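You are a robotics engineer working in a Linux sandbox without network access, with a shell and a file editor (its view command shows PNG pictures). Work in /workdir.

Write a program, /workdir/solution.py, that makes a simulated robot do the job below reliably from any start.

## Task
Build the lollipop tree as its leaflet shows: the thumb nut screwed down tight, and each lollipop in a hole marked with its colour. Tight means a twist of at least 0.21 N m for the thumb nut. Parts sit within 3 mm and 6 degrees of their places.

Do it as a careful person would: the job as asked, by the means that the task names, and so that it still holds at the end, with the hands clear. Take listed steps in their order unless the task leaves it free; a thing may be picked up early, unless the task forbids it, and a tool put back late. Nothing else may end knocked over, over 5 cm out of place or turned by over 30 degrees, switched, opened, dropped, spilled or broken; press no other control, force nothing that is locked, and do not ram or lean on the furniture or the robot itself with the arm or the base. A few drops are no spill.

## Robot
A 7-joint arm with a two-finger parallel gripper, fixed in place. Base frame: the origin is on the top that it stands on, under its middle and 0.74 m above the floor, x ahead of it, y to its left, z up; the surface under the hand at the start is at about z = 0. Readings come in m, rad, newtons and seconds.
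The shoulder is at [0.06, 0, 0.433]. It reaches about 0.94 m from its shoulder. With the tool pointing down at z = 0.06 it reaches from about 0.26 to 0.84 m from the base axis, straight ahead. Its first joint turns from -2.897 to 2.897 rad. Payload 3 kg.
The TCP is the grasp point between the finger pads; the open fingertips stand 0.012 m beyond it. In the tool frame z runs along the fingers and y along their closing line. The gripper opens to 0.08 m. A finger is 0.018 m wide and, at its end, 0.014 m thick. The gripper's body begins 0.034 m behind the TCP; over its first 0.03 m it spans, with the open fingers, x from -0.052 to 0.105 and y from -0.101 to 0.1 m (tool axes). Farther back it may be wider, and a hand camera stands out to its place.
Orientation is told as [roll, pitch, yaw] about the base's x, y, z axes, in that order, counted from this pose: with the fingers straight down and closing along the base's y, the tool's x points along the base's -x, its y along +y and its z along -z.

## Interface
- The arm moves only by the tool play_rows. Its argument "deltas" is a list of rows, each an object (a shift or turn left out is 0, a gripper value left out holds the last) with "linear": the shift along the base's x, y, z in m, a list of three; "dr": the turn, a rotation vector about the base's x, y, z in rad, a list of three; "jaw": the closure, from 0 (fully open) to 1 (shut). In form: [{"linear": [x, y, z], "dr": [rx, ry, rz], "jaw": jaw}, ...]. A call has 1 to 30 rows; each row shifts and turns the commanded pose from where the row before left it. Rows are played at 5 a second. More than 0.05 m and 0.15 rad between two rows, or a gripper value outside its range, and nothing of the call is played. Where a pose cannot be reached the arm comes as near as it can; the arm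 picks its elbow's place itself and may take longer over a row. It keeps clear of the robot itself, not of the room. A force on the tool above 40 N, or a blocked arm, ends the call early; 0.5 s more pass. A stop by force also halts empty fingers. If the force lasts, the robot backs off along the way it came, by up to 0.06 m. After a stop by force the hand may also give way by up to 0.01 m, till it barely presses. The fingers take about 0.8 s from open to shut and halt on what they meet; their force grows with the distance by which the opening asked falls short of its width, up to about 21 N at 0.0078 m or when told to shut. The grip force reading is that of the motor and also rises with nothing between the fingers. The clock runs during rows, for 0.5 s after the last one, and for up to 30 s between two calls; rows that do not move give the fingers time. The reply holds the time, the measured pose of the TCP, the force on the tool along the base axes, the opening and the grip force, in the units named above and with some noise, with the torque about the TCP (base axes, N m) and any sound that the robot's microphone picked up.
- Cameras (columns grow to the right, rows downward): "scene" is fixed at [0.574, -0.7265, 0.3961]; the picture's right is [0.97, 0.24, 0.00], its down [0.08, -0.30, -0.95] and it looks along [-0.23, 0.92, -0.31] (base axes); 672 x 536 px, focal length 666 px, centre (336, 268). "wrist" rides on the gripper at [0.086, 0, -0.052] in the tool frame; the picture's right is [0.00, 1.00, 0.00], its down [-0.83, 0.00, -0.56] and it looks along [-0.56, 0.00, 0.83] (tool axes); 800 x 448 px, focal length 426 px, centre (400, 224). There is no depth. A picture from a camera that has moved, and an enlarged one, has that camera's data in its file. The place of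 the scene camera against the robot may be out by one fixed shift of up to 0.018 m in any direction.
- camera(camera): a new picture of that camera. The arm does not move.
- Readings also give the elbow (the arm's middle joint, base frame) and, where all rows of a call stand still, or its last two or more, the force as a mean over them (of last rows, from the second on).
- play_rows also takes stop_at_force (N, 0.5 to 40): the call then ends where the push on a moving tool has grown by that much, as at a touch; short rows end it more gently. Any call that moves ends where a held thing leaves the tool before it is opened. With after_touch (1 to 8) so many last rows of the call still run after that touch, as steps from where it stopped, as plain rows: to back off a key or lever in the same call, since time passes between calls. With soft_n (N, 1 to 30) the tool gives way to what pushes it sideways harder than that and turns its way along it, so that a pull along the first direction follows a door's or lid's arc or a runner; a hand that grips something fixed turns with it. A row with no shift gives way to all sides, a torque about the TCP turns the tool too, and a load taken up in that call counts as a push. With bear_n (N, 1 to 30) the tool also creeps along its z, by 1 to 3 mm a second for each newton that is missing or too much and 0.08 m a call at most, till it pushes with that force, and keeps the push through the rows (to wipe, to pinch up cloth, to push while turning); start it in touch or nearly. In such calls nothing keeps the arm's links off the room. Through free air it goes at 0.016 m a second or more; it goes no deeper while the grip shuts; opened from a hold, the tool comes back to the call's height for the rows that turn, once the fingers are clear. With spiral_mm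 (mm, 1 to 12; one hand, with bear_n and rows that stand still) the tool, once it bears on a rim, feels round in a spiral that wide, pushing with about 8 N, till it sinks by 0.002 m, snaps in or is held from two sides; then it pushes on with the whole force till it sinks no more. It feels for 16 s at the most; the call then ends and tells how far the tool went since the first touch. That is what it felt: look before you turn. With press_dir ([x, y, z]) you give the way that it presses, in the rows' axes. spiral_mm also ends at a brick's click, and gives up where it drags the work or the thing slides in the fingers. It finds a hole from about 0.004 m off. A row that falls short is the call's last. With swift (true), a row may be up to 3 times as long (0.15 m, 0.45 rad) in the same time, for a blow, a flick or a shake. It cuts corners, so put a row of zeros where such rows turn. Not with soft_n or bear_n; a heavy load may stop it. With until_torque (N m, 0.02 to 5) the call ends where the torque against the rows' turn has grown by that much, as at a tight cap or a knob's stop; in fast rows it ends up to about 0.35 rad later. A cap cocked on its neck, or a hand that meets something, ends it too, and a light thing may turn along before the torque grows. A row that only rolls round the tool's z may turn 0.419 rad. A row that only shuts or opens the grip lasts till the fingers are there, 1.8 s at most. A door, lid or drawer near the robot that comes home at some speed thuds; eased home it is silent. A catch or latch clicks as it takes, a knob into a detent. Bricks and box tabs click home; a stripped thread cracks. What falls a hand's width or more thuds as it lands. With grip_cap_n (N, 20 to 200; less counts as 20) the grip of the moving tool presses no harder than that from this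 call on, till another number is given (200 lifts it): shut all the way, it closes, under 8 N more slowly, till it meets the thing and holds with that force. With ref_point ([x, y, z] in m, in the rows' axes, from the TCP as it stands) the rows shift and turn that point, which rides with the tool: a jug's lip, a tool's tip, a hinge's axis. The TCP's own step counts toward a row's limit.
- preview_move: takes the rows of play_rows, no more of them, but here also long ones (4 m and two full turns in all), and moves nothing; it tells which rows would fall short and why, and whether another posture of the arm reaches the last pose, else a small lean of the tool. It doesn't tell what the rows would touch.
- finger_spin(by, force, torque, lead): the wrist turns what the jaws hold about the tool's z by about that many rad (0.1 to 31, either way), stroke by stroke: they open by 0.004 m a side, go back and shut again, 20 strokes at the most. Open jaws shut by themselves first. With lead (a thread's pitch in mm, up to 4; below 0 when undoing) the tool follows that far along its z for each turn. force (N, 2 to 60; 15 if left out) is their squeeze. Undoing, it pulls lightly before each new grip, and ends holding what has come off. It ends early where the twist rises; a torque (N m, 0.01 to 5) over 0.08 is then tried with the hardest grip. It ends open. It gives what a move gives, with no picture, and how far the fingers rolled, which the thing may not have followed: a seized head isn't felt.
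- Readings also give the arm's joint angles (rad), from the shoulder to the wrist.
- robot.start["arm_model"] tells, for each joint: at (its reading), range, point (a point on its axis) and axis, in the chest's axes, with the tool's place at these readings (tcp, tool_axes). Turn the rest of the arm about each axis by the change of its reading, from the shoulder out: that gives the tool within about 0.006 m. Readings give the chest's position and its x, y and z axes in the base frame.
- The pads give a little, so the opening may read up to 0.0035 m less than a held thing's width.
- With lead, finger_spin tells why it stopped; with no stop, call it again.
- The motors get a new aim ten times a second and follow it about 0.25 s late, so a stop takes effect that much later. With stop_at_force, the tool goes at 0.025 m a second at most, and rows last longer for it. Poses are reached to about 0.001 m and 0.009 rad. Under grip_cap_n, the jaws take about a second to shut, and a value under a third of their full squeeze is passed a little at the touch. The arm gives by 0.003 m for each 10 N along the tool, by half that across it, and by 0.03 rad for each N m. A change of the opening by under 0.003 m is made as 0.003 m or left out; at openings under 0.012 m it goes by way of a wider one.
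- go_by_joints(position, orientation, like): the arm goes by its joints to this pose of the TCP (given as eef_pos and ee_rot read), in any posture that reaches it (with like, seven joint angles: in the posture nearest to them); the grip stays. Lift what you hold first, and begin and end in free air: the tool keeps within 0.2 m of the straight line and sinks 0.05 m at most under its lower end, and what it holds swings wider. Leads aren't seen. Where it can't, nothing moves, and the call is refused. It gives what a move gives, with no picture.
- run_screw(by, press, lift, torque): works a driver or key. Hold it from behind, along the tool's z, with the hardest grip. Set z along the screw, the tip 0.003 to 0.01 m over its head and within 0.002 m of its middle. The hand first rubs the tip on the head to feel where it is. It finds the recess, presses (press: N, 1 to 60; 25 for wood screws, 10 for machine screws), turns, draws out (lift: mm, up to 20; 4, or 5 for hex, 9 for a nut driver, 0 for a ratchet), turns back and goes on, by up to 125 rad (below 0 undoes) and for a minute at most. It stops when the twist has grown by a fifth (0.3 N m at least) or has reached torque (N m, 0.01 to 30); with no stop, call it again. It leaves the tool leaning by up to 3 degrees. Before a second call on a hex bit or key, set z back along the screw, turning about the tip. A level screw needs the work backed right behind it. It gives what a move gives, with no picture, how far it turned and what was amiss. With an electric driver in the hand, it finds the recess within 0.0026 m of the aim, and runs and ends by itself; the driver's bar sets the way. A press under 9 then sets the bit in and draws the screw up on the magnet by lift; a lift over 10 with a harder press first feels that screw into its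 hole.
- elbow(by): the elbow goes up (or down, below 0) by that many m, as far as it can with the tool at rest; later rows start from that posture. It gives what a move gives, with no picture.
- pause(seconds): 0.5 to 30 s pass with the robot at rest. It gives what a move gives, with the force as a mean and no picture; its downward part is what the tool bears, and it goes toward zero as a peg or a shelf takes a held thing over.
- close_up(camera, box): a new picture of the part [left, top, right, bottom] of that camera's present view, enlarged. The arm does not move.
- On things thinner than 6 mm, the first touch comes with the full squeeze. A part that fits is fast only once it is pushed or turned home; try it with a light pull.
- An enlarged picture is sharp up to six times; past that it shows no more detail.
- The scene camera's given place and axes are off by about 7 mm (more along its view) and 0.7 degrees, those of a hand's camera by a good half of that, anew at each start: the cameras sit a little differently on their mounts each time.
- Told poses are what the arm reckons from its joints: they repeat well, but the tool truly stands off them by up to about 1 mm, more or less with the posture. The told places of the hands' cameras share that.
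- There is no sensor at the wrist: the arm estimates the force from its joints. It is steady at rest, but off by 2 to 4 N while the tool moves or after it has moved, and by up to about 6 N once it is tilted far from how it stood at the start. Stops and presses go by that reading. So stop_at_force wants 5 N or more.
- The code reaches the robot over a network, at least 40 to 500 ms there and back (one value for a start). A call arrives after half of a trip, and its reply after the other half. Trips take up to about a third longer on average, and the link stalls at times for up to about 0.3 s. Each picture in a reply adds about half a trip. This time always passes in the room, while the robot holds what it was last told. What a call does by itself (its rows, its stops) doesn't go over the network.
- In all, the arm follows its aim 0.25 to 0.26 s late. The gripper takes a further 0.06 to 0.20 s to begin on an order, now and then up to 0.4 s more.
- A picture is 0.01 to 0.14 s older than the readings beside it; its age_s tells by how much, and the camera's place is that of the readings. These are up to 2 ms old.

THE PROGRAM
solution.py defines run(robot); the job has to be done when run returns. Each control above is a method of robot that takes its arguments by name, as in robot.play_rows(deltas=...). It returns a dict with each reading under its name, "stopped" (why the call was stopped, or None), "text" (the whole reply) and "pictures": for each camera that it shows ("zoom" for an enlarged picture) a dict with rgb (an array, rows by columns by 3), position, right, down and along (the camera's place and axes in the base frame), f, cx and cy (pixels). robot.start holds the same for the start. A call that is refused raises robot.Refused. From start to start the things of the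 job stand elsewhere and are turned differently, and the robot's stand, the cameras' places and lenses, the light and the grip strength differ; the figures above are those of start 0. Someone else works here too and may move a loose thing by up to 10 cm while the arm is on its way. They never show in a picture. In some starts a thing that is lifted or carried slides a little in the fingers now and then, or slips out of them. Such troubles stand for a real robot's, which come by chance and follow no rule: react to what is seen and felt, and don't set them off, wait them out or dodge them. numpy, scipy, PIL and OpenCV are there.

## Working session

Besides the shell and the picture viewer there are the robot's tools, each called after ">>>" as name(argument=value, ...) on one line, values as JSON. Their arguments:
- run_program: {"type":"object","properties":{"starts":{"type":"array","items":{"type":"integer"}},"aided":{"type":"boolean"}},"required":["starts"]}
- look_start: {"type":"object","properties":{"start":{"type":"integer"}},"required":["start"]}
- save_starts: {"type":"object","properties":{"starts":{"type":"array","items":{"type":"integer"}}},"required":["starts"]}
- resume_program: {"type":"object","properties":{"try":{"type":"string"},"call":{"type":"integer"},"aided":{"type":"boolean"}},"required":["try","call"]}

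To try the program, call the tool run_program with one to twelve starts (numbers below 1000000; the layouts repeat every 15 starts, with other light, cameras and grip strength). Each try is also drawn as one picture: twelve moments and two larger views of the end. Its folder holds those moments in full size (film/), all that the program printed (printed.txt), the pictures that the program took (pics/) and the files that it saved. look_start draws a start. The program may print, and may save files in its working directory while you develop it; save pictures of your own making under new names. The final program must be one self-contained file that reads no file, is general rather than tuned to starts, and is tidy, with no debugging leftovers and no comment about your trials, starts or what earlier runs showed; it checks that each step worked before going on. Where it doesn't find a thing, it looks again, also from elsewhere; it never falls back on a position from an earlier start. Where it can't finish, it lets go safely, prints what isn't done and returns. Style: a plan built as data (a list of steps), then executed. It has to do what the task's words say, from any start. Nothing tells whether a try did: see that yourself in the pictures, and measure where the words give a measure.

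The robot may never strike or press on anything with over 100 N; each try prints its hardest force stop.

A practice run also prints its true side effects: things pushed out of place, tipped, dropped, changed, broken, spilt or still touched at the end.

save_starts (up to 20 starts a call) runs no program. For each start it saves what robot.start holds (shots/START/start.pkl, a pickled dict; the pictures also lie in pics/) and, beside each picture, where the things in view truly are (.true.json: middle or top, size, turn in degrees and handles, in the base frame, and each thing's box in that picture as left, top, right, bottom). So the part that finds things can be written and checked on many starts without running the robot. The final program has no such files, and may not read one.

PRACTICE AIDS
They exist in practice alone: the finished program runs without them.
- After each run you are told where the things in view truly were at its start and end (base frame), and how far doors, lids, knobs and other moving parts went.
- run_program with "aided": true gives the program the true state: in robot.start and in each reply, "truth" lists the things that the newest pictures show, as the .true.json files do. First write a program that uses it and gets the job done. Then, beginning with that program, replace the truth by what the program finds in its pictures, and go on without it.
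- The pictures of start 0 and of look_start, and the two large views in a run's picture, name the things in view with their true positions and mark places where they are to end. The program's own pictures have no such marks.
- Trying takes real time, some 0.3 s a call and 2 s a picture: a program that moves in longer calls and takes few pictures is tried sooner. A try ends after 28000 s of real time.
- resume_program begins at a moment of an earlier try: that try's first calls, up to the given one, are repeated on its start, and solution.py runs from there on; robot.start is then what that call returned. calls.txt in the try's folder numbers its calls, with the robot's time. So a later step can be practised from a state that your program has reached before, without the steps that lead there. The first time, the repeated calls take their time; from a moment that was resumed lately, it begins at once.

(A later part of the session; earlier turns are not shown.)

```bash
cd /workdir; ls; ls src dev; wc -l src/*.py; cat dev/build.sh; cat dev/trace_.py
```

```text
dev
pics
runs
shots
solution.py
src
start0
dev:
__pycache__
at.sh
bench0.pkl
bench1.pkl
bench10.pkl
bench11.pkl
bench12.pkl
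bench13.pkl
bench14.pkl
bench2.pkl
bench3.pkl
bench4.pkl
bench5.pkl
bench6.pkl
bench7.pkl
bench8.pkl
bench9.pkl
build.sh
col.py
dbg.py
ev.sh
fake.py
feas.py
feas2.py
g1.py
g2.py
h.py
held.py
kin.py
kin0.py
m1.py
m2.py
m3.py
m4.py
m5.py
m_scene0.png
m_scene1.png
m_scene2.png
m_wrist0.png
m_wrist1.png
m_wrist2.png
main.py
maps.png
maps.py
mont.py
off.py
ov.py
pr.sh
sc0.npy
sim.py
t.png
t2.png
t3.png
tile.py
tips.py
trace_.py
vis.py
why.py
world0.pkl
world1.pkl
world10.pkl
world11.pkl
world12.pkl
world13.pkl
world14.pkl
world2.pkl
world3.pkl
world4.pkl
world5.pkl
world6.pkl
world7.pkl
world8.pkl
world9.pkl

src:
a_head.py
b_arm.py
c_robot.py
d_sight.py
e_things.py
f_find.py
g_bench.py
h_plan.py
i_hand.py
j_steps.py
   125 src/a_head.py
   381 src/b_arm.py
    80 src/c_robot.py
   209 src/d_sight.py
   299 src/e_things.py
   302 src/f_find.py
   163 src/g_bench.py
   369 src/h_plan.py
   170 src/i_hand.py
   250 src/j_steps.py
  2348 total
#!/bin/bash
cat /workdir/src/[a-z]_*.py > /workdir/dev/main.py
"""development wrapper: logs calls, prints steps, compares with the truth when aided"""
import sys,time,pickle,traceback,copy; sys.path.insert(0,'/workdir/dev')
import main as M
from main import *
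np.set_printoptions(precision=4,suppress=True,linewidth=220)
def desc(v):
    h=v.held;return '%s %s c%.1f gap%d a%d f%d off%s legs%d/%d'%(v.thing.name,v.thing.place,v.cost,v.gap*1e3,np.degrees(np.arctan2(h.axes[0,2],h.axes[2,2])),np.degrees(np.arcsin(h.axes[1,2])),(h.place*1e3).round().astype(int),len(v.empty.shifts)-1,len(v.loaded.shifts)-1)
class Spy:
    def __init__(s,robot,limit):
        s.robot=robot;s.start=robot.start;s.Refused=robot.Refused;s.log=[('start',{},robot.start)];s.n=0;s.limit=limit;s.states=[]
    def __getattr__(s,n):
        def f(**k):
            s.n+=1
            if s.n>s.limit: raise KeyboardInterrupt('call limit')
            try: r=getattr(s.robot,n)(**k)
            except s.Refused as e:
                print('   #',s.n,n,'REFUSED',e);s.log.append((n,k,str(e)));raise
            s.log.append((n,k,r))
            if 'eef_pos' in r:
                o={a:b for a,b in k.items() if a not in('deltas','like','position','orientation')}
                if 'deltas' in k:o['rows']=len(k['deltas']);o.update({'jaw':round(d['jaw'],2) for d in k['deltas'] if 'jaw' in d})
                extra=[l for l in r['text'].split('\n') if not l.startswith(('chest','elbow','joint','clock','eef_pos','ee_rot','ft_force','moment','finger_gap','grip_force','stops so far','mean force'))]
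                print('   #',s.n,n,o,'t%.0f'%r['clock'],np.array(r['eef_pos']),'F',np.round(r['ft_force'],1),'g',r['finger_gap'],' | '.join(extra))
            else: print('   #',s.n,n)
            return r
        return f
def show(x):
    if isinstance(x,Visit): return desc(x)
    if isinstance(x,Lollipop): return '%s %s>%s'%(x.name,x.place,x.stick.round(3))
    if isinstance(x,Thing): return '%s %s yaw%.1f tilt%.1f'%(x.name,x.place,np.degrees(x.yaw),np.degrees(np.arccos(min(1,x.axes[2,2]))))
    if isinstance(x,(str,float,np.floating,bool)): return str(x if not isinstance(x,(float,np.floating)) else round(float(x),4))
    if isinstance(x,np.ndarray) and x.size<8: return str(x)
    return ''
def hook(owner,name,spy,state=False):
    f=getattr(owner,name)
    def w(*a,**k):
        if state and spy.bench is not None:
            b=spy.bench;spy.states.append((spy.n,name,pickle.dumps({key:val for key,val in vars(b).items() if key!='arm'}|{'aim':b.arm.aim,'level':b.arm.level})))
        print('>',name,'@%d'%spy.n,*filter(None,map(show,(*a,*k.values()))));t0=time.process_time()
        r=f(*a,**k);dt=time.process_time()-t0
        if show(r) or dt>3: print('<',name,show(r),'%.1fs'%dt)
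        if name=='survey':
            for t in a[0].things: print('     ',show(t))
        return r
    setattr(owner,name,w)
NAMES='approach take carry press_down let_go put_down shift shift_neighbour free_lollipop measure_post find_post measure_held_tier feel_for_post measure_over_table put_tip_in find_held_lollipop pick_for_planting check_tree'.split()
def run(robot,limit=1500,resume=None):
    spy=Spy(robot,limit);spy.bench=None
    for n in NAMES:
        if hasattr(M,n): hook(M,n,spy)
    for n in ('survey','look_again','follow_tree'): hook(Bench,n,spy)
    hook(M,'recover',spy,True)
    def stepper(step):
        def act(b):
            spy.states.append((spy.n,step.goal,pickle.dumps({key:val for key,val in vars(b).items() if key!='arm'}|{'aim':b.arm.aim,'level':b.arm.level})))
            print('=====',step.goal,'@%d'%spy.n);return (Bench.survey if step.act.__class__.__name__=='function' and step.act.__name__=='survey' else step.act)(b)
        return replace(step,act=act)
    M.PLAN[:]=[stepper(s) for s in M.PLAN]
    init=Bench.__init__
    def init2(b,r):
        spy.bench=b
        if resume is None: return init(b,r)
        import glob
        st=[x for x in pickle.load(open(glob.glob('/workdir/runs/'+resume[0])[0]+'/states.pkl','rb')) if x[0]==resume[1]][-1]
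        d=pickle.loads(st[2]);b.arm=Arm(r);b.arm.set_level(d.pop('level'));b.arm.aim=d.pop('aim');vars(b).update(d);spy.n=resume[1]
    Bench.__init__=init2
    try: M.run(spy)
    except BaseException: traceback.print_exc(file=sys.stdout)
    finally:
        pickle.dump(spy.log,open('log.pkl','wb'));pickle.dump(spy.states,open('states.pkl','wb'))
```

```bash
cd /workdir; cat src/a_head.py src/b_arm.py
```

```text
"""Builds the lollipop tree: two tiers on the post, the thumb nut, then twelve lollipops."""
from collections import Counter
from contextlib import suppress
from dataclasses import dataclass, field, replace
from functools import lru_cache, partial
from itertools import islice, product
from typing import Callable

import cv2
import numpy as np
from scipy.spatial.transform import Rotation

UP = np.array([0.0, 0.0, 1.0])
rad = np.radians


class Trouble(Exception):
    """An attempt did not work out."""


class NoWay(Trouble):
    """No free way was found for a move, so it was not begun."""


# ---------------------------------------------------------------- the kit (metres)

FOOT_RADIUS, FOOT_THICKNESS, COLLAR_RADIUS, COLLAR_TOP = 0.066, 0.016, 0.022, 0.035
POST_SIDE, POST_SHOULDER, STUD_TOP = 0.014, 0.141, 0.158
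DISC_THICKNESS, MARK_RADIUS, SINK_RADIUS = 0.0195, 0.010, 0.004
NUT_RADIUS, NUT_HEIGHT, NUT_SEAT, THREAD_PITCH_MM = 0.016, 0.0245, 0.145, 1.25
HEAD_RADIUS, BELT_RADIUS, STICK_RADIUS, STICK_REACH = 0.0127, 0.0134, 0.0019, 0.0805
HEAD_HEIGHT, HOLE_DEPTH, TWIST = 0.0129, 0.015, ((0.003, 0.0175), (0.0062, 0.0255))
BLOCK_LENGTH, BLOCK_HEIGHT, BLOCK_WIDTHS = 0.22, 0.028, {"wide block": 0.11, "long block": 0.055}
SHEET_WIDTH, SHEET_LENGTH, SHEET_SLOPE, SHEET_DEPTH = 0.42, 0.297, rad(62), 0.195
BENCH_SIDE = 0.58
SHEET_ROWS, SHEET_COLUMNS = (0.0, 0.008, 0.094, 0.181, 0.268, 0.297), (-0.21, -0.2, -0.067, 0.067, 0.2, 0.21)


@dataclass(frozen=True)
class TierKind:
    radius: float
    height: float
    hub: float
    ring: float
    seat: float
    marks: tuple  # colour and angle from a flat of the square bore


LOLLIPOP_COLOURS = ("green", "red", "yellow")
TIERS = {
    "large tier": TierKind(0.09, 0.06, 0.017, 0.077, 0.035,
                           tuple(("yellow" if k % 2 else "red", k * np.pi / 4) for k in range(8))),
    "small tier": TierKind(0.05, 0.05, 0.016, 0.038, 0.095,
                           tuple(("green", k * np.pi / 4) for k in (1, 3, 5, 7))),
}


# ---------------------------------------------------------------- small geometry

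def norm(v):
    return np.linalg.norm(v, axis=-1)


def unit(v):
    return v / norm(v)[..., None]


def heading(angle):
    return np.stack([np.cos(angle), np.sin(angle), np.zeros_like(angle)], -1)


def bearing(v):
    return np.arctan2(v[..., 1], v[..., 0])


def wrap(angle, period=2 * np.pi):
    return (angle + period / 2) % period - period / 2


def at_height(point, z):
    return np.array([point[0], point[1], z])


def turn_about(axis, angle):
    angle = np.asarray(angle, float)
    i, j = (axis + 1) % 3, (axis + 2) % 3
    matrix = np.zeros(angle.shape + (3, 3))
    matrix[..., axis, axis] = 1
    matrix[..., i, i] = matrix[..., j, j] = np.cos(angle)
    matrix[..., j, i] = np.sin(angle)
    matrix[..., i, j] = -matrix[..., j, i]
    return matrix


def rx(angle):
    return turn_about(0, angle)


def ry(angle):
    return turn_about(1, angle)


def rz(angle):
    return turn_about(2, angle)


def turned(vector):
    return Rotation.from_rotvec(vector).as_matrix()


def turn_between(start, end):
    return Rotation.from_matrix(end @ np.swapaxes(start, -1, -2)).as_rotvec()


def swing(a, b):
    """The least rotation that takes unit vector a to unit vector b."""
    axis = np.cross(a, b)
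    return turned(axis / np.maximum(norm(axis), 1e-9)[..., None]
                  * np.arctan2(norm(axis), (a * b).sum(-1))[..., None])


def grid(*axes):
    return [a.ravel() for a in np.meshgrid(*axes, indexing="ij")]


# ---------------------------------------------------------------- the arm's kinematics

DOWN = np.diag([-1.0, 1.0, -1.0])
SHOULDER = np.array([0.06, 0.0, 0.433])
UPPER_ARM, FOREARM, ELBOW_OFFSET, WRIST_OFFSET, TOOL_LENGTH = 0.316, 0.384, 0.0825, 0.088, 0.207
LINKS = ((0, 0, 0), (0, 0, -1), (0, UPPER_ARM, 1), (ELBOW_OFFSET, 0, 1),
         (-ELBOW_OFFSET, FOREARM, -1), (0, 0, 1), (WRIST_OFFSET, 0, 1))
JOINT_SIGN = np.array([1, 1, 1, -1, 1, -1, 1.0])
JOINT_ZERO = np.array([0, 0, 0, 0, 0, np.pi, np.pi / 4])
JOINT_LOW = np.array([-2.862, -1.727, -2.862, 0.5, -2.862, -0.575, -3.647])
JOINT_HIGH = np.array([2.862, 1.727, 2.862, 3.036, 2.862, 3.124, 2.076])
FLANGE_TURN = 0.75 * np.pi
RAISED_ARM = np.array([-0.25, 0.0, 1.9])


def link_frames(q):
    """Place and axes of the seven links and of the tool, for any number of postures."""
    angles = np.asarray(q, float) * JOINT_SIGN + JOINT_ZERO
    axes = np.broadcast_to(np.eye(3), angles.shape[:-1] + (3, 3))
    place, frames = SHOULDER, []
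    for k, (across, along, twist) in enumerate(LINKS):
        place = place + across * axes[..., 0]
        axes = axes @ rx(twist * np.pi / 2)
        place = place + along * axes[..., 2]
        axes = axes @ rz(angles[..., k])
        frames.append((place, axes))
    return frames + [(place + TOOL_LENGTH * axes[..., 2], axes @ rz(FLANGE_TURN))]


def tool_pose(q):
    return link_frames(q)[-1]


def joint_room(q):
    return np.minimum(q - JOINT_LOW, JOINT_HIGH - q).min(-1)


def inverse_kinematics(places, axes, samples=48):
    """Postures that reach the tool poses, over a sweep of the last joint, and whose pose each is."""
    last = np.linspace(JOINT_LOW[6] + 0.08, JOINT_HIGH[6] - 0.08, samples) + JOINT_ZERO[6]
    owner, t7 = grid(np.arange(len(places)), last)
    link6 = axes[owner] @ rz(-FLANGE_TURN - t7) @ rx(-np.pi / 2)
    to_shoulder = SHOULDER - places[owner] + TOOL_LENGTH * axes[owner, :, 2] + WRIST_OFFSET * link6[..., 0]
    upper, fore = np.hypot(ELBOW_OFFSET, UPPER_ARM), np.hypot(ELBOW_OFFSET, FOREARM)
    cosine = (upper ** 2 + fore ** 2 - norm(to_shoulder) ** 2) / (2 * upper * fore)
    t4 = (np.arccos(np.clip(cosine, -1, 1)) + np.arctan2(-UPPER_ARM, -ELBOW_OFFSET)
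          - np.arctan2(FOREARM, -ELBOW_OFFSET))
    x4 = ELBOW_OFFSET * (1 - np.cos(t4)) - UPPER_ARM * np.sin(t4)
    y4 = ELBOW_OFFSET * np.sin(t4) - UPPER_ARM * np.cos(t4) - FOREARM
    v6 = np.einsum("nji,nj->ni", link6, to_shoulder)
    keep = (np.abs(cosine) < 1) & (np.abs(v6[:, 2]) < np.abs(x4))
    owner, t7, link6, t4, x4, y4, v6 = (a[keep] for a in (owner, t7, link6, t4, x4, y4, v6))
    first, found = np.arcsin(v6[:, 2] / x4), []
    for t5 in (first, wrap(np.pi - first)):
        t6 = (np.arctan2(y4, x4 * np.cos(t5)) - bearing(v6) + 1) % (2 * np.pi) - 1
        link3 = link6 @ rz(-t6) @ ry(-t5) @ rz(-t4) @ rx(-np.pi / 2)
        t1, t2 = bearing(link3[:, :, 2]), np.arccos(np.clip(link3[:, 2, 2], -1, 1))
        t3 = np.arctan2(link3[:, 2, 1], -link3[:, 2, 0])
        for shoulder in ((t1, t2, t3), (wrap(t1 + np.pi), -t2, wrap(t3 + np.pi))):
            found.append(np.stack([*shoulder, t4, t5, t6, t7], -1))
    q = (np.concatenate(found) - JOINT_ZERO) * JOINT_SIGN
    keep = joint_room(q) > 0.01
    return q[keep], np.tile(owner, 4)[keep]


def settle(q, place, axes):
    """The posture near q that reaches a nearby tool pose, as the arm would track it, or None."""
    q = np.array(q, float)
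    for _ in range(12):
        frames = link_frames(q)
        error = np.concatenate([place - frames[-1][0], 0.3 * turn_between(frames[-1][1], axes)])
        if norm(error) < 1e-4:
            return q
        spins = np.array([f[1][:, 2] for f in frames[:7]]) * JOINT_SIGN[:, None]
        levers = frames[-1][0] - np.array([f[0] for f in frames[:7]])
        jacobian = np.hstack([np.cross(spins, levers), 0.3 * spins]).T
        jacobian[:, np.minimum(q - JOINT_LOW, JOINT_HIGH - q) < 0.005] *= 0.05
        step = jacobian.T @ np.linalg.solve(jacobian @ jacobian.T + 1e-5 * np.eye(6), error)
        q = np.clip(q + step / max(1.0, np.abs(step).max() / 0.3), JOINT_LOW, JOINT_HIGH)
    return None


def track(q, places, axes):
    """Postures along straight tool moves through the places, or None where the arm cannot follow."""
    postures, here = [np.array(q, float)], tool_pose(q)[0]
    for there in places:
        for place in np.linspace(here, there, int(norm(there - here) / 0.012) + 2)[1:]:
            q = settle(postures[-1], place, axes)
            if q is None or np.abs(q - postures[-1]).max() > 0.25:
                return None
            postures.append(q)
        here = there
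    return np.array(postures)


def awkwardness(q):
    """A cost that grows near joint limits, with a stretched or swung-out elbow and a flipped wrist."""
    room = np.minimum(q - JOINT_LOW, JOINT_HIGH - q)
    return ((np.maximum(0, 1 - room / 0.3) ** 2).sum(-1) + 0.12 * q[..., 2] ** 2 + 0.04 * q[..., 4] ** 2
            + np.maximum(0, 0.9 - q[..., 3]) + np.maximum(0, -0.5 - q[..., 1]))


# ---------------------------------------------------------------- shapes and clearances

def span(x, y, z, axes=np.eye(3)):
    """A box from its extents: middle, half sizes and axes."""
    extents = np.array([x, y, z], float)
    return extents.mean(1), np.abs(extents[:, 1] - extents[:, 0]) / 2, axes


def placed(box, place, axes):
    return place + axes @ box[0], box[1], axes @ box[2]


def box_edges(box, step):
    middle, half, axes = box
    points = [np.insert(np.array(corner, float), k, t)
              for k in range(3) for corner in product((-1, 1), repeat=2)
              for t in np.linspace(-1, 1, int(2 * half[k] / step) + 2)]
    return middle + (np.unique(points, axis=0) * half) @ axes.T


def balls_at(points, radius):
    points = np.reshape(points, (-1, 3))
    return np.column_stack([points, np.broadcast_to(radius, len(points))])


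def box_distance(points, box):
    """Signed distance to a box; points are columns."""
    middle, half, axes = (np.float32(a) for a in box)
    over = np.abs(axes.T @ points - (middle @ axes)[:, None]) - half[:, None]
    return np.sqrt((np.maximum(over, 0) ** 2).sum(0)) + np.minimum(over.max(0), 0)


def drum_distance(points, drum):
    """Signed distance to an upright cylinder; points are columns."""
    x, y, radius, bottom, top = np.float32(drum)
    side = np.sqrt((points[0] - x) ** 2 + (points[1] - y) ** 2) - radius
    end = np.abs(points[2] - (bottom + top) / 2) - (top - bottom) / 2
    return np.sqrt(np.maximum(side, 0) ** 2 + np.maximum(end, 0) ** 2) + np.minimum(np.maximum(side, end), 0)


def columns(points):
    return np.ascontiguousarray(np.reshape(points, (-1, 3)).T, np.float32)


def carried(places, axes, points):
    """Points given in a frame, for each of that frame's poses."""
    return places[..., None, :] + points @ np.swapaxes(axes, -1, -2)


@dataclass
class Shape:
    """Bulky parts as boxes and upright cylinders; thin parts and edges as balls."""
    boxes: list = field(default_factory=list)
    drums: list = field(default_factory=list)
    balls: np.ndarray = field(default_factory=lambda: np.zeros((0, 4)))

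    def __add__(self, other):
        return Shape(self.boxes + other.boxes, self.drums + other.drums, np.vstack([self.balls, other.balls]))

    @staticmethod
    def edged(*boxes):
        return Shape(list(boxes), balls=balls_at(np.vstack([box_edges(box, 0.012) for box in boxes]), 0.0))

    def around(self, point, reach, lowest=0.0):
        """The parts within reach of a point, without the balls below a height."""
        column = columns(point)
        return Shape([b for b in self.boxes if box_distance(column, b)[0] < reach],
                     [d for d in self.drums if drum_distance(column, d)[0] < reach],
                     self.balls[(norm(self.balls[:, :3] - point) < reach) & (self.balls[:, 2] >= lowest)])

    def solid_distance(self, points):
        column = columns(points)
        least = np.ones(column.shape[1], np.float32)
        for box in self.boxes:
            least = np.minimum(least, box_distance(column, box))
        for drum in self.drums:
            least = np.minimum(least, drum_distance(column, drum))
        return least.reshape(np.shape(points)[:-1])

    def hides(self, eyes, points):
        """Whether a bulky part stands between eyes and points."""
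        shares = np.linspace(0, 1, 40)[1:, None] ** 1.5
        lines = points[..., None, :] + shares * (eyes - points)[..., None, :]
        return (self.solid_distance(lines) < 0).any(-1)

    def distance(self, points):
        least = self.solid_distance(points)
        if len(self.balls):
            column, middles = columns(points), np.float32(self.balls[:, :3])
            squares = (middles ** 2).sum(1)[:, None] - 2 * middles @ column + (column ** 2).sum(0)
            gaps = np.sqrt(np.maximum(squares, 0)) - np.float32(self.balls[:, 3:])
            least = np.minimum(least, gaps.min(0).reshape(least.shape))
        return least


HAND_BOXES = (
    span((-0.021, 0.021), (-0.102, 0.102), (-0.05, -0.034)),
    span((-0.027, 0.027), (-0.103, 0.103), (-0.07, -0.05)),
    span((-0.032, 0.032), (-0.103, 0.103), (-0.106, -0.07)),
    span((-0.033, 0.033), (-0.092, 0.102), (-0.145, -0.106)),
    span((-0.052, -0.02), (-0.016, 0.016), (-0.081, -0.044)),
    span((0.03, 0.08), (-0.005, 0.005), (-0.096, -0.074)),
    span((0.078, 0.104), (-0.013, 0.013), (-0.078, -0.052), ry(rad(-34.2))),
)
HAND_POINTS = np.vstack([box_edges(box, 0.035) for box in HAND_BOXES])
HAND_MARGIN, ARM_MARGIN = 0.002, 0.012
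FINGER_REACH = 0.012
LINK_BALLS = {
    2: np.array([(0, 0, -0.1, 0.06), (0.08, 0.06, 0, 0.058), (0.08, 0.02, 0, 0.058)]),
    3: np.array([(0, 0, 0.02, 0.058), (0, 0, 0.06, 0.058), (-0.08, 0.095, 0, 0.06)]),
    4: np.array([(0, 0, -0.22, 0.06), (0, 0.04, -0.18, 0.052), (0, 0.08, -0.13, 0.036),
                 (0, 0.085, -0.08, 0.036), (0, 0.055, 0, 0.058), (0, 0.08, 0, 0.055)]),
    5: np.array([(0, 0, 0, 0.058), (0.044, 0, 0, 0.056), (0.088, 0.035, 0, 0.054), (0.088, -0.015, 0, 0.054)]),
    6: np.array([(0, 0, 0.075, 0.048)]),
}
PLATE = span((-0.197, 0.148), (-0.131, 0.214), (0.064, 0.1))
PLATE_RIM = box_edges(PLATE, 0.012)
STAND = Shape([PLATE, span((-0.095, 0.07), (-0.098, 0.096), (0.1, 0.125))],
              [(0, 0, 0.125, 0, 0.064), (0.06, 0, 0.076, 0.1, 0.17), (0.0, 0, 0.09, 0.1, 0.19),
               (0.06, 0, 0.066, 0.17, 0.24), (0.06, 0, 0.06, 0.24, 0.433)],
              balls_at(PLATE_RIM[PLATE_RIM[:, 0] > -0.1], 0.0))
POLE = Shape(drums=[(-0.162, 0.169, 0.045, 0.1, 1.6)])


@lru_cache(64)
def finger_boxes(gap):
    return [box for side in (1, -1) for box in (
        span((-0.009, 0.009), (side * gap / 2, side * (gap / 2 + 0.0145)), (-0.012, FINGER_REACH)),
        span((-0.0105, 0.0105), (side * (gap / 2 + 0.005), side * (gap / 2 + 0.026)), (-0.034, -0.014)))]


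@lru_cache(64)
def finger_points(gap):
    return np.vstack([box_edges(box, 0.013) for box in finger_boxes(gap)])


def hand_height(places, axes, gap):
    """Least height of the hand over the table, for many tool poses."""
    body, fingers = ((axes[:, 2] @ points.T).min(1) for points in (HAND_POINTS, finger_points(gap)))
    return places[:, 2] + np.minimum(body - HAND_MARGIN, fingers)


def hand_clearance(room, places, axes, gap):
    """Least distance of the hand from the room, for many tool poses."""
    if len(places) > 500:
        return np.concatenate([hand_clearance(room, places[k:k + 500], axes[k:k + 500], gap)
                               for k in range(0, len(places), 500)])
    least = np.ones(len(places))
    local = (room.balls[:, :3] - places[:, None]) @ axes
    for boxes, points, margin in ((HAND_BOXES, HAND_POINTS, HAND_MARGIN), (finger_boxes(gap), finger_points(gap), 0.0)):
        gaps = room.solid_distance(carried(places, axes, points)).min(1)
        if len(room.balls):
            gaps = np.minimum(gaps, (Shape(list(boxes)).solid_distance(local) - room.balls[:, 3]).min(1))
        least = np.minimum(least, gaps - margin)
    return least


def load_clearance(room, places, axes, load):
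    """Distance from the room and the table of each ball that the hand carries (given in the tool's frame)."""
    middles = carried(places, axes, load[:, :3])
    return np.minimum(room.distance(middles), middles[..., 2]) - load[:, 3]


def arm_clearance(room, q):
    """Least distance of the arm's links from the room, and of its wrist and hand from its own body."""
    frames = link_frames(q)
    middles = np.concatenate([carried(*frames[k], b[:, :3]) for k, b in LINK_BALLS.items()], 1)
    radii = np.concatenate([b[:, 3] for b in LINK_BALLS.values()])
    gaps = np.minimum((room + POLE).distance(middles), middles[..., 2]) - radii - ARM_MARGIN
    outer = len(LINK_BALLS[2]) + len(LINK_BALLS[3])
    points = np.concatenate([middles[:, outer:], carried(*frames[-1], HAND_POINTS[::3])], 1)
    sizes = np.concatenate([radii[outer:], np.full(len(HAND_POINTS[::3]), 0.006)])
    own, offsets = STAND.solid_distance(points), points - SHOULDER
    for link, low, high in ((1, -0.07, 0.07), (2, 0.0, 0.15)):
        axis = frames[link][1][:, None, :, 2]
        along = np.clip((offsets * axis).sum(-1), low, high)
        own = np.minimum(own, norm(offsets - along[..., None] * axis) - 0.06)
    return gaps.min(1), (own - sizes).min(1)


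def clearance(room, q, gap, load=None):
    """Least distance of the whole arm, and its load, from everything."""
    places, axes = tool_pose(q)
    gaps, own = arm_clearance(room, q)
    room = room + STAND + POLE
    found = [gaps, 3 * own, hand_clearance(room, places, axes, gap), hand_height(places, axes, gap)]
    return np.min(found + ([] if load is None else [load_clearance(room, places, axes, load).min(1)]), 0)


def best_postures(room, places, axes, near=None):
    """For each tool pose the handiest clear posture and its cost (infinite where there is none)."""
    q, owner = inverse_kinematics(places, axes, 48 if len(places) > 50 else 96)
    best, costs = np.zeros((len(places), 7)), np.full(len(places), np.inf)
    cost = awkwardness(q) + (0 if near is None else 0.12 * np.abs(q - near).max(1))
    order = np.lexsort((cost, owner))
    rank = np.arange(len(order)) - np.searchsorted(owner[order], owner[order])
    for low, high in ((0, 4), (4, 16), (16, 200)):
        batch = order[(rank >= low) & (rank < high) & np.isinf(costs[owner[order]])]
        if len(batch):
            gaps, own = arm_clearance(room, q[batch])
            total = cost[batch] + np.maximum(0, 1 - gaps / 0.03) ** 2 + 2 * np.maximum(0, 1 - own / 0.03) ** 2
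            for k in np.flatnonzero((gaps > 0) & (own > 0.003)):
                if total[k] < costs[owner[batch[k]]]:
                    costs[owner[batch[k]]], best[owner[batch[k]]] = total[k], q[batch[k]]
    return best, costs


def find_route(room, start, goal, gap, load=None):
    """Postures between which straight joint moves stay clear, the goal last; None if there are none."""
    ends = np.array([start, goal])
    end_room = np.minimum(clearance(room, ends, gap, load), 0.025) - 0.002

    def clear(a, b):
        q = np.linspace(a, b, int(np.abs(b - a).max() / 0.035) + 3)
        places = tool_pose(q)[0]
        if (places[:, 2].min() < places[[0, -1], 2].min() - 0.03
                or norm(places - np.linspace(places[0], places[-1], len(q))).max() > 0.15):
            if np.abs(b - a).max() < 0.4:
                return None
            halves = clear(a, (a + b) / 2), clear((a + b) / 2, b)
            return None if None in halves else halves[0] + [(a + b) / 2] + halves[1]
        from_ends = np.abs(q[:, None] - ends).max(-1)
        needed = np.minimum(0.025, (end_room + 0.04 * np.maximum(0, from_ends - 0.1)).min(1))
        for part in (slice(3, None, 6), slice(None)):
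            if len(q[part]) and (clearance(room, q[part], gap, load) < needed[part]).any():
                return None
        return []

    direct = clear(start, goal)
    if direct is not None:
        return direct + [goal]
    rng, nodes = np.random.default_rng(0), [start, goal]
    for q in ends:
        place, axes = tool_pose(q)
        for rise in (0.06, 0.14, 0.24):
            path = track(q, [place + rise * UP], axes)
            nodes += [] if path is None else [path[-1]]
    blocked, edges = {(0, 1)}, {}
    for spread in (0.0, 0.15, 0.3, 0.6):
        shares = np.clip(rng.uniform(-0.2, 1.2, (120, 2)), 0, 1)[:, [0, 0, 0, 0, 1, 1, 1]]
        trial = start + shares * (goal - start)
        trial[:, 1:4] += rng.uniform(0, 1, (len(trial), 1)) * (RAISED_ARM - trial[:, 1:4])
        trial = np.clip(trial + rng.normal(0, spread, trial.shape), JOINT_LOW + 0.1, JOINT_HIGH - 0.1)
        trial = trial[(tool_pose(trial)[0][:, 2] > 0.2) & (trial[:, 1] > -0.7)]
        nodes += list(trial[clearance(room, trial, gap, load) > 0.04][:25])
        steps = np.array(nodes)[:, None] - np.array(nodes)
        lengths = np.abs(steps).max(-1) + 0.2 * norm(steps) + 0.5
        for _ in range(120):
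            for i, j in blocked:
                lengths[i, j] = lengths[j, i] = np.inf
            chain = shortest_chain(lengths)
            if chain is None:
                break
            for i, j in zip(chain, chain[1:]):
                if (i, j) not in edges:
                    edges[i, j] = clear(nodes[i], nodes[j])
                if edges[i, j] is None:
                    blocked.add((i, j))
                    break
            else:
                return [q for i, j in zip(chain, chain[1:]) for q in edges[i, j] + [nodes[j]]]
    return None


def shortest_chain(lengths):
    """The cheapest chain of nodes from node 0 to node 1."""
    cost, before = lengths[0].copy(), np.zeros(len(lengths), int)
    for _ in range(5):
        through = cost[:, None] + lengths
        better = through.min(0) < cost
        cost[better], before[better] = through.min(0)[better], through.argmin(0)[better]
    if np.isinf(cost[1]):
        return None
    chain = [1]
    while chain[0] != 0:
        chain.insert(0, before[chain[0]])
    return chain
```

```bash
cd /workdir; cat src/c_robot.py src/d_sight.py
```

```text
# ---------------------------------------------------------------- driving the robot

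OPEN_GAP = 0.08


def floats(values):
    return [float(v) for v in values]


class Arm:
    """The robot, with its readings and its commanded pose kept track of; heights count from the table."""

    def __init__(self, robot):
        self.robot, self.level = robot, 0.0
        self.note(robot.start)
        self.aim = self.place, self.axes

    def note(self, reply):
        self.place = reply["eef_pos"] + self.level * UP
        self.axes = Rotation.from_euler("xyz", reply["ee_rot"]).as_matrix() @ DOWN
        self.q, self.gap = np.array(reply["joint angles"]), reply["finger_gap"]

    def set_level(self, level):
        rise, self.level = (level - self.level) * UP, level
        self.place, self.aim = self.place + rise, (self.aim[0] + rise, self.aim[1])

    def call(self, control, **arguments):
        try:
            reply = getattr(self.robot, control)(**arguments)
        except self.robot.Refused as refusal:
            raise Trouble(f"{control} was refused: {refusal}") from None
        if "eef_pos" in reply:
            self.note(reply)
        return reply

    def play(self, rows, **options):
        """Plays rows, and tells whether they were cut short."""
        reply = self.call("play_rows", deltas=rows, **options)
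        for row in rows:
            self.aim = self.aim[0] + row.get("linear", 0), turned(row.get("dr", (0, 0, 0))) @ self.aim[1]
        cut = reply["stopped"] is not None or "out of reach" in reply["text"]
        if cut or "bear_n" in options:
            self.aim = self.place, self.axes
        return cut

    def move(self, places, axes=None, step=0.025, **options):
        """Straight legs through the places, turning on the first; tells whether they were cut short."""
        rows, turn = [], np.zeros(3) if axes is None else turn_between(self.aim[1], axes)
        for shift in np.diff(np.vstack([self.aim[0], places]), axis=0):
            count = int(max(norm(shift) / step, norm(turn) / 0.1)) + 1
            rows += [{"linear": floats(shift / count), "dr": floats(turn / count)}] * count
            turn = np.zeros(3)
        return any(self.play(rows[k:k + 30], **options) for k in range(0, len(rows), 30))

    def grip(self, gap):
        self.play([{"jaw": float(np.clip(1 - gap / OPEN_GAP, 0, 1))}])

    def go(self, goal):
        """A straight move of the joints, made in shorter legs where a long one is refused."""
        place, axes = tool_pose(goal)
        length = np.abs(goal - self.q).max()
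        if length < 1.4:
            try:
                reply = self.call("go_by_joints", position=floats(place), like=floats(goal),
                                  orientation=floats(Rotation.from_matrix(axes @ DOWN).as_euler("xyz")))
            except Trouble:
                if length < 0.3:
                    if self.move(place + self.level * UP, axes):
                        raise
                    return
            else:
                if reply["stopped"] is not None:
                    self.aim = self.place, self.axes
                    raise Trouble("the arm was stopped on its way")
                self.aim = place + self.level * UP, axes
                return
        for q in np.linspace(self.q, goal, max(2, int(length / 1.2) + 1) + 1)[1:]:
            self.go(q)
# ---------------------------------------------------------------- pictures

COLOURS = {  # range of hue in degrees, range of saturation
    "red": (-20, 10, 0.4, 1), "orange": (11, 28, 0.4, 1), "wood": (26, 39, 0.22, 0.52), "amber": (34, 43, 0.45, 1),
    "yellow": (37, 64, 0.52, 1), "green": (100, 165, 0.32, 1), "any orange": (5, 32, 0.2, 1),
}


def lookup(image, pixels):
    """Bilinear samples of an image at pixel positions of any shape; zero outside."""
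    flat = np.float32(np.reshape(pixels, (-1, 2))) - 0.5
    padded = np.resize(flat, (len(flat) // 1024 + 1, 1024, 2))
    values = cv2.remap(image, padded, None, cv2.INTER_LINEAR).reshape(-1, *image.shape[2:])
    return values[:len(flat)].reshape(np.shape(pixels)[:-1] + image.shape[2:])


def told_pose(picture):
    return np.array(picture["position"]), np.column_stack([picture["right"], picture["down"], picture["along"]])


class Camera:
    """The wrist camera: its told place on the hand, and its small errors of mounting and of colour."""

    def __init__(self, picture, place, axes):
        eye, facing = told_pose(picture)
        self.seat, self.facing = (eye - place) @ axes, axes.T @ facing
        self.focal, self.centre = picture["f"], np.array([picture["cx"], picture["cy"]])
        self.drift, self.level, self.shift, self.turn = np.zeros(3), 0.0, np.zeros(3), np.eye(3)
        self.balance = np.ones(3, np.float32)

    def seat_on(self, views):
        """Makes the camera's told places agree with the hand's readings."""
        matrix = np.vstack([np.hstack([view.reading[1], np.eye(3)]) for view in views])
        offsets = np.concatenate([view.told[0] - view.reading[0] for view in views])
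        solution = np.linalg.lstsq(matrix, offsets, rcond=None)[0]
        self.seat, self.drift = solution[:3], solution[3:]
        self.facing = Rotation.from_matrix([view.reading[1].T @ view.told[1] for view in views]).mean().as_matrix()

    def balance_on(self, views):
        pixels = np.vstack([view.rgb[::7, ::7].reshape(-1, 3) for view in views]) + 1.0
        pixels = pixels[pixels.min(1) > 0.7 * pixels.max(1)]
        self.balance = np.float32(np.median(pixels.mean(1, keepdims=True) / pixels, 0))

    def hand_poses(self, eyes, axes):
        tool = axes @ self.facing.T
        return eyes - tool @ self.seat, tool

    def border(self, points):
        """How many pixels inside the picture's edge points of the tool's frame lie."""
        local = ((points - self.seat) @ self.facing - self.shift) @ self.turn
        return (self.centre - np.abs(self.focal * local[..., :2] / np.maximum(local[..., 2:], 0.005))).min(-1)


class View:
    """One picture of the wrist camera, with the hand's readings when it was taken."""

    def __init__(self, camera, picture, reading, gap):
        self.camera, self.told, self.reading, self.gap = camera, told_pose(picture), reading, gap
        self.focal, self.centre = picture["f"], np.array([picture["cx"], picture["cy"]])
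        self.rgb, self.layers = picture["rgb"], {}
        self.size = np.array(self.rgb.shape[1::-1])

    @property
    def mount(self):
        return self.told[0] - self.camera.drift + self.camera.level * UP

    @property
    def hand(self):
        return self.camera.hand_poses(self.mount, self.told[1])

    @property
    def eye(self):
        return self.mount + self.told[1] @ self.camera.shift

    @property
    def axes(self):
        return self.told[1] @ self.camera.turn

    def depth(self, points):
        return (points - self.eye) @ self.axes[:, 2]

    def project(self, points):
        local = (points - self.eye) @ self.axes
        return self.centre + self.focal * local[..., :2] / np.maximum(local[..., 2:], 0.005)

    def ray(self, pixels):
        local = (pixels - self.centre) / self.focal
        return unit(np.concatenate([local, np.ones_like(local[..., :1])], -1) @ self.axes.T)

    def on_level(self, pixels, z):
        ray = self.ray(pixels)
        return self.eye + ray * ((z - self.eye[2]) / np.minimum(ray[..., 2], -0.05))[..., None]

    def at(self, name, pixels):
        return lookup(self.layer(name), pixels)

    def shows(self, points):
        return (self.depth(points) > 0.02) & (self.at("open", self.project(points)) > 0.99)

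    def layer(self, name):
        if name not in self.layers:
            self.layers[name] = np.float32(self.make_layer(name))
        return self.layers[name]

    def make_layer(self, name):
        if name == "colour":
            return cv2.GaussianBlur(self.rgb * self.camera.balance / 255, None, 0.6)
        if name == "grey":
            return self.layer("colour").mean(2)
        if name == "tone":
            return np.log(self.layer("colour") + 0.08)
        if name == "hsv":
            return cv2.cvtColor(self.layer("colour"), cv2.COLOR_RGB2HSV)
        if name == "open":
            return self.past_fingers()
        if name == "streaks":
            return self.streaks()
        if name.startswith("not "):
            return 1 - self.layer(name[4:])
        low, high, least, most = COLOURS[name]
        hue, saturation, value = np.moveaxis(self.layer("hsv"), 2, 0)
        return (((hue - low) % 360 < high - low) & (saturation > least) & (saturation <= most)
                & (saturation * value > 0.035))

    def past_fingers(self):
        mask = np.ones(self.rgb.shape[:2], np.uint8)
        for middle, half, axes in finger_boxes(self.gap):
            corners = carried(*self.hand, box_edges((middle, half + 0.0005, axes), 1.0))
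            cv2.fillConvexPoly(mask, cv2.convexHull(np.int32(self.project(corners))), 0)
        return mask

    def segments(self, least):
        found = cv2.createLineSegmentDetector().detect(np.uint8(np.clip(self.layer("grey") * 300, 0, 255)))[0]
        ends = np.zeros((0, 2, 2)) if found is None else found.reshape(-1, 2, 2) + 0.5
        return ends[(norm(ends[:, 1] - ends[:, 0]) > least) & (lookup(self.layer("open"), ends.mean(1)) > 0.5)]

    def streaks(self):
        """Straight edges and lines, as the cosine and sine of twice their direction."""
        image = np.zeros(self.rgb.shape[:2] + (2,), np.float32)
        for a, b in self.segments(14):
            angle = 2 * float(bearing(b - a))
            cv2.line(image, np.int32(16 * a - 8), np.int32(16 * b - 8), (np.cos(angle), np.sin(angle)), 1, 8, 4)
        return image


# ---------------------------------------------------------------- the leaflet

def sheet_point(across, up):
    return np.stack(np.broadcast_arrays(across, up * np.cos(SHEET_SLOPE), up * np.sin(SHEET_SLOPE)), -1)


def leaflet_shape(place, yaw):
    """The leaflet on its easel, with the walls and the neighbouring work place that bound the bench."""
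    top = sheet_point(0.0, SHEET_LENGTH)
    front = sheet_point(0.0, SHEET_LENGTH / 2), np.array([SHEET_WIDTH / 2, SHEET_LENGTH / 2, 0.002]), rx(SHEET_SLOPE)
    filling = front[0] - 0.012 * front[2][:, 2], front[1] + (0, -0.008, 0.01), front[2]
    back = span((-SHEET_WIDTH / 2, SHEET_WIDTH / 2), (top[1] - 0.005, SHEET_DEPTH), (0, top[2]))
    bounds = (span((-3, 3), (SHEET_DEPTH, 1), (0, 3)), span((-2, -BENCH_SIDE), (-0.65, 1), (0, 3)),
              span((BENCH_SIDE, 2), (-0.65, 1), (0, 0.22)))
    front, back, *others = (placed(box, place, rz(yaw)) for box in (front, back, filling, *bounds))
    return Shape.edged(front) + Shape([back, *others])


def find_leaflet(views, guess=None):
    """Place of the middle of the leaflet's lower edge and its heading, from its outline and printed grid."""
    rows, columns_ = np.array(SHEET_ROWS), np.array(SHEET_COLUMNS)
    level = sheet_point(*grid(np.linspace(-0.19, 0.19, 12), rows))
    rising = sheet_point(*grid(columns_, np.linspace(0.02, 0.26, 9)))
    points = np.vstack([level, rising])
    further = np.vstack([level + sheet_point(0.01, 0), rising + sheet_point(0, 0.01)])

    def score(poses, blurred):
        places, axes, total = poses * (1, 1, 0), rz(poses[:, 2]), 0
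        for view, streaks in blurred:
            pixels = view.project(carried(places, axes, points))
            angle = 2 * bearing(view.project(carried(places, axes, further)) - pixels)
            found = lookup(streaks, pixels)
            total = total + np.tanh(found[..., 0] * np.cos(angle) + found[..., 1] * np.sin(angle)).sum(1)
        return total

    def blur(width):
        return [(v, cv2.GaussianBlur(v.layer("streaks"), None, width) * 2.5 * width) for v in views]

    coarse, fine, starts = blur(4.0), blur(1.5), [] if guess is None else [[(*guess[0][:2], guess[1])]]
    for view, streaks in coarse if guess is None else ():
        ends = view.segments(45)
        ends = ends[np.argsort(-norm(ends[:, 1] - ends[:, 0]))[:25]]
        if len(ends):
            k, up, across = grid(np.arange(len(ends)), rows, np.arange(-0.19, 0.2, 0.012))
            a, b = (view.on_level(ends[k, end], up * np.sin(SHEET_SLOPE)) for end in (0, 1))
            yaw = bearing(b - a) + np.pi * (np.cross(b - a, a - SHOULDER)[:, 2] < 0)
            poses = (a + b) / 2 - (rz(yaw) @ sheet_point(across, up)[..., None])[..., 0]
            poses[:, 2] = yaw
            starts.append(poses[np.argsort(-score(poses, [(view, streaks)]))[:60]])
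    if not starts:
        raise Trouble("the leaflet is not in view")
    poses = np.vstack(starts)
    steps = np.column_stack(grid(*[(-1, 0, 1)] * 3)) * (1, 1, 4)
    for keep, size, blurred in ((12, 0.004, coarse), (4, 0.002, coarse), (2, 0.001, fine), (1, 0.0004, fine)):
        poses = poses[np.argsort(-score(poses, blurred))[:keep]]
        for _ in range(5):
            trials = poses[:, None] + size * steps
            best = score(trials.reshape(-1, 3), blurred).reshape(len(poses), -1).argmax(1)
            poses = trials[np.arange(len(poses)), best]
    if score(poses, fine)[0] < 45:
        raise Trouble("the leaflet is not in view")
    return at_height(poses[0], 0.0), poses[0, 2]
```

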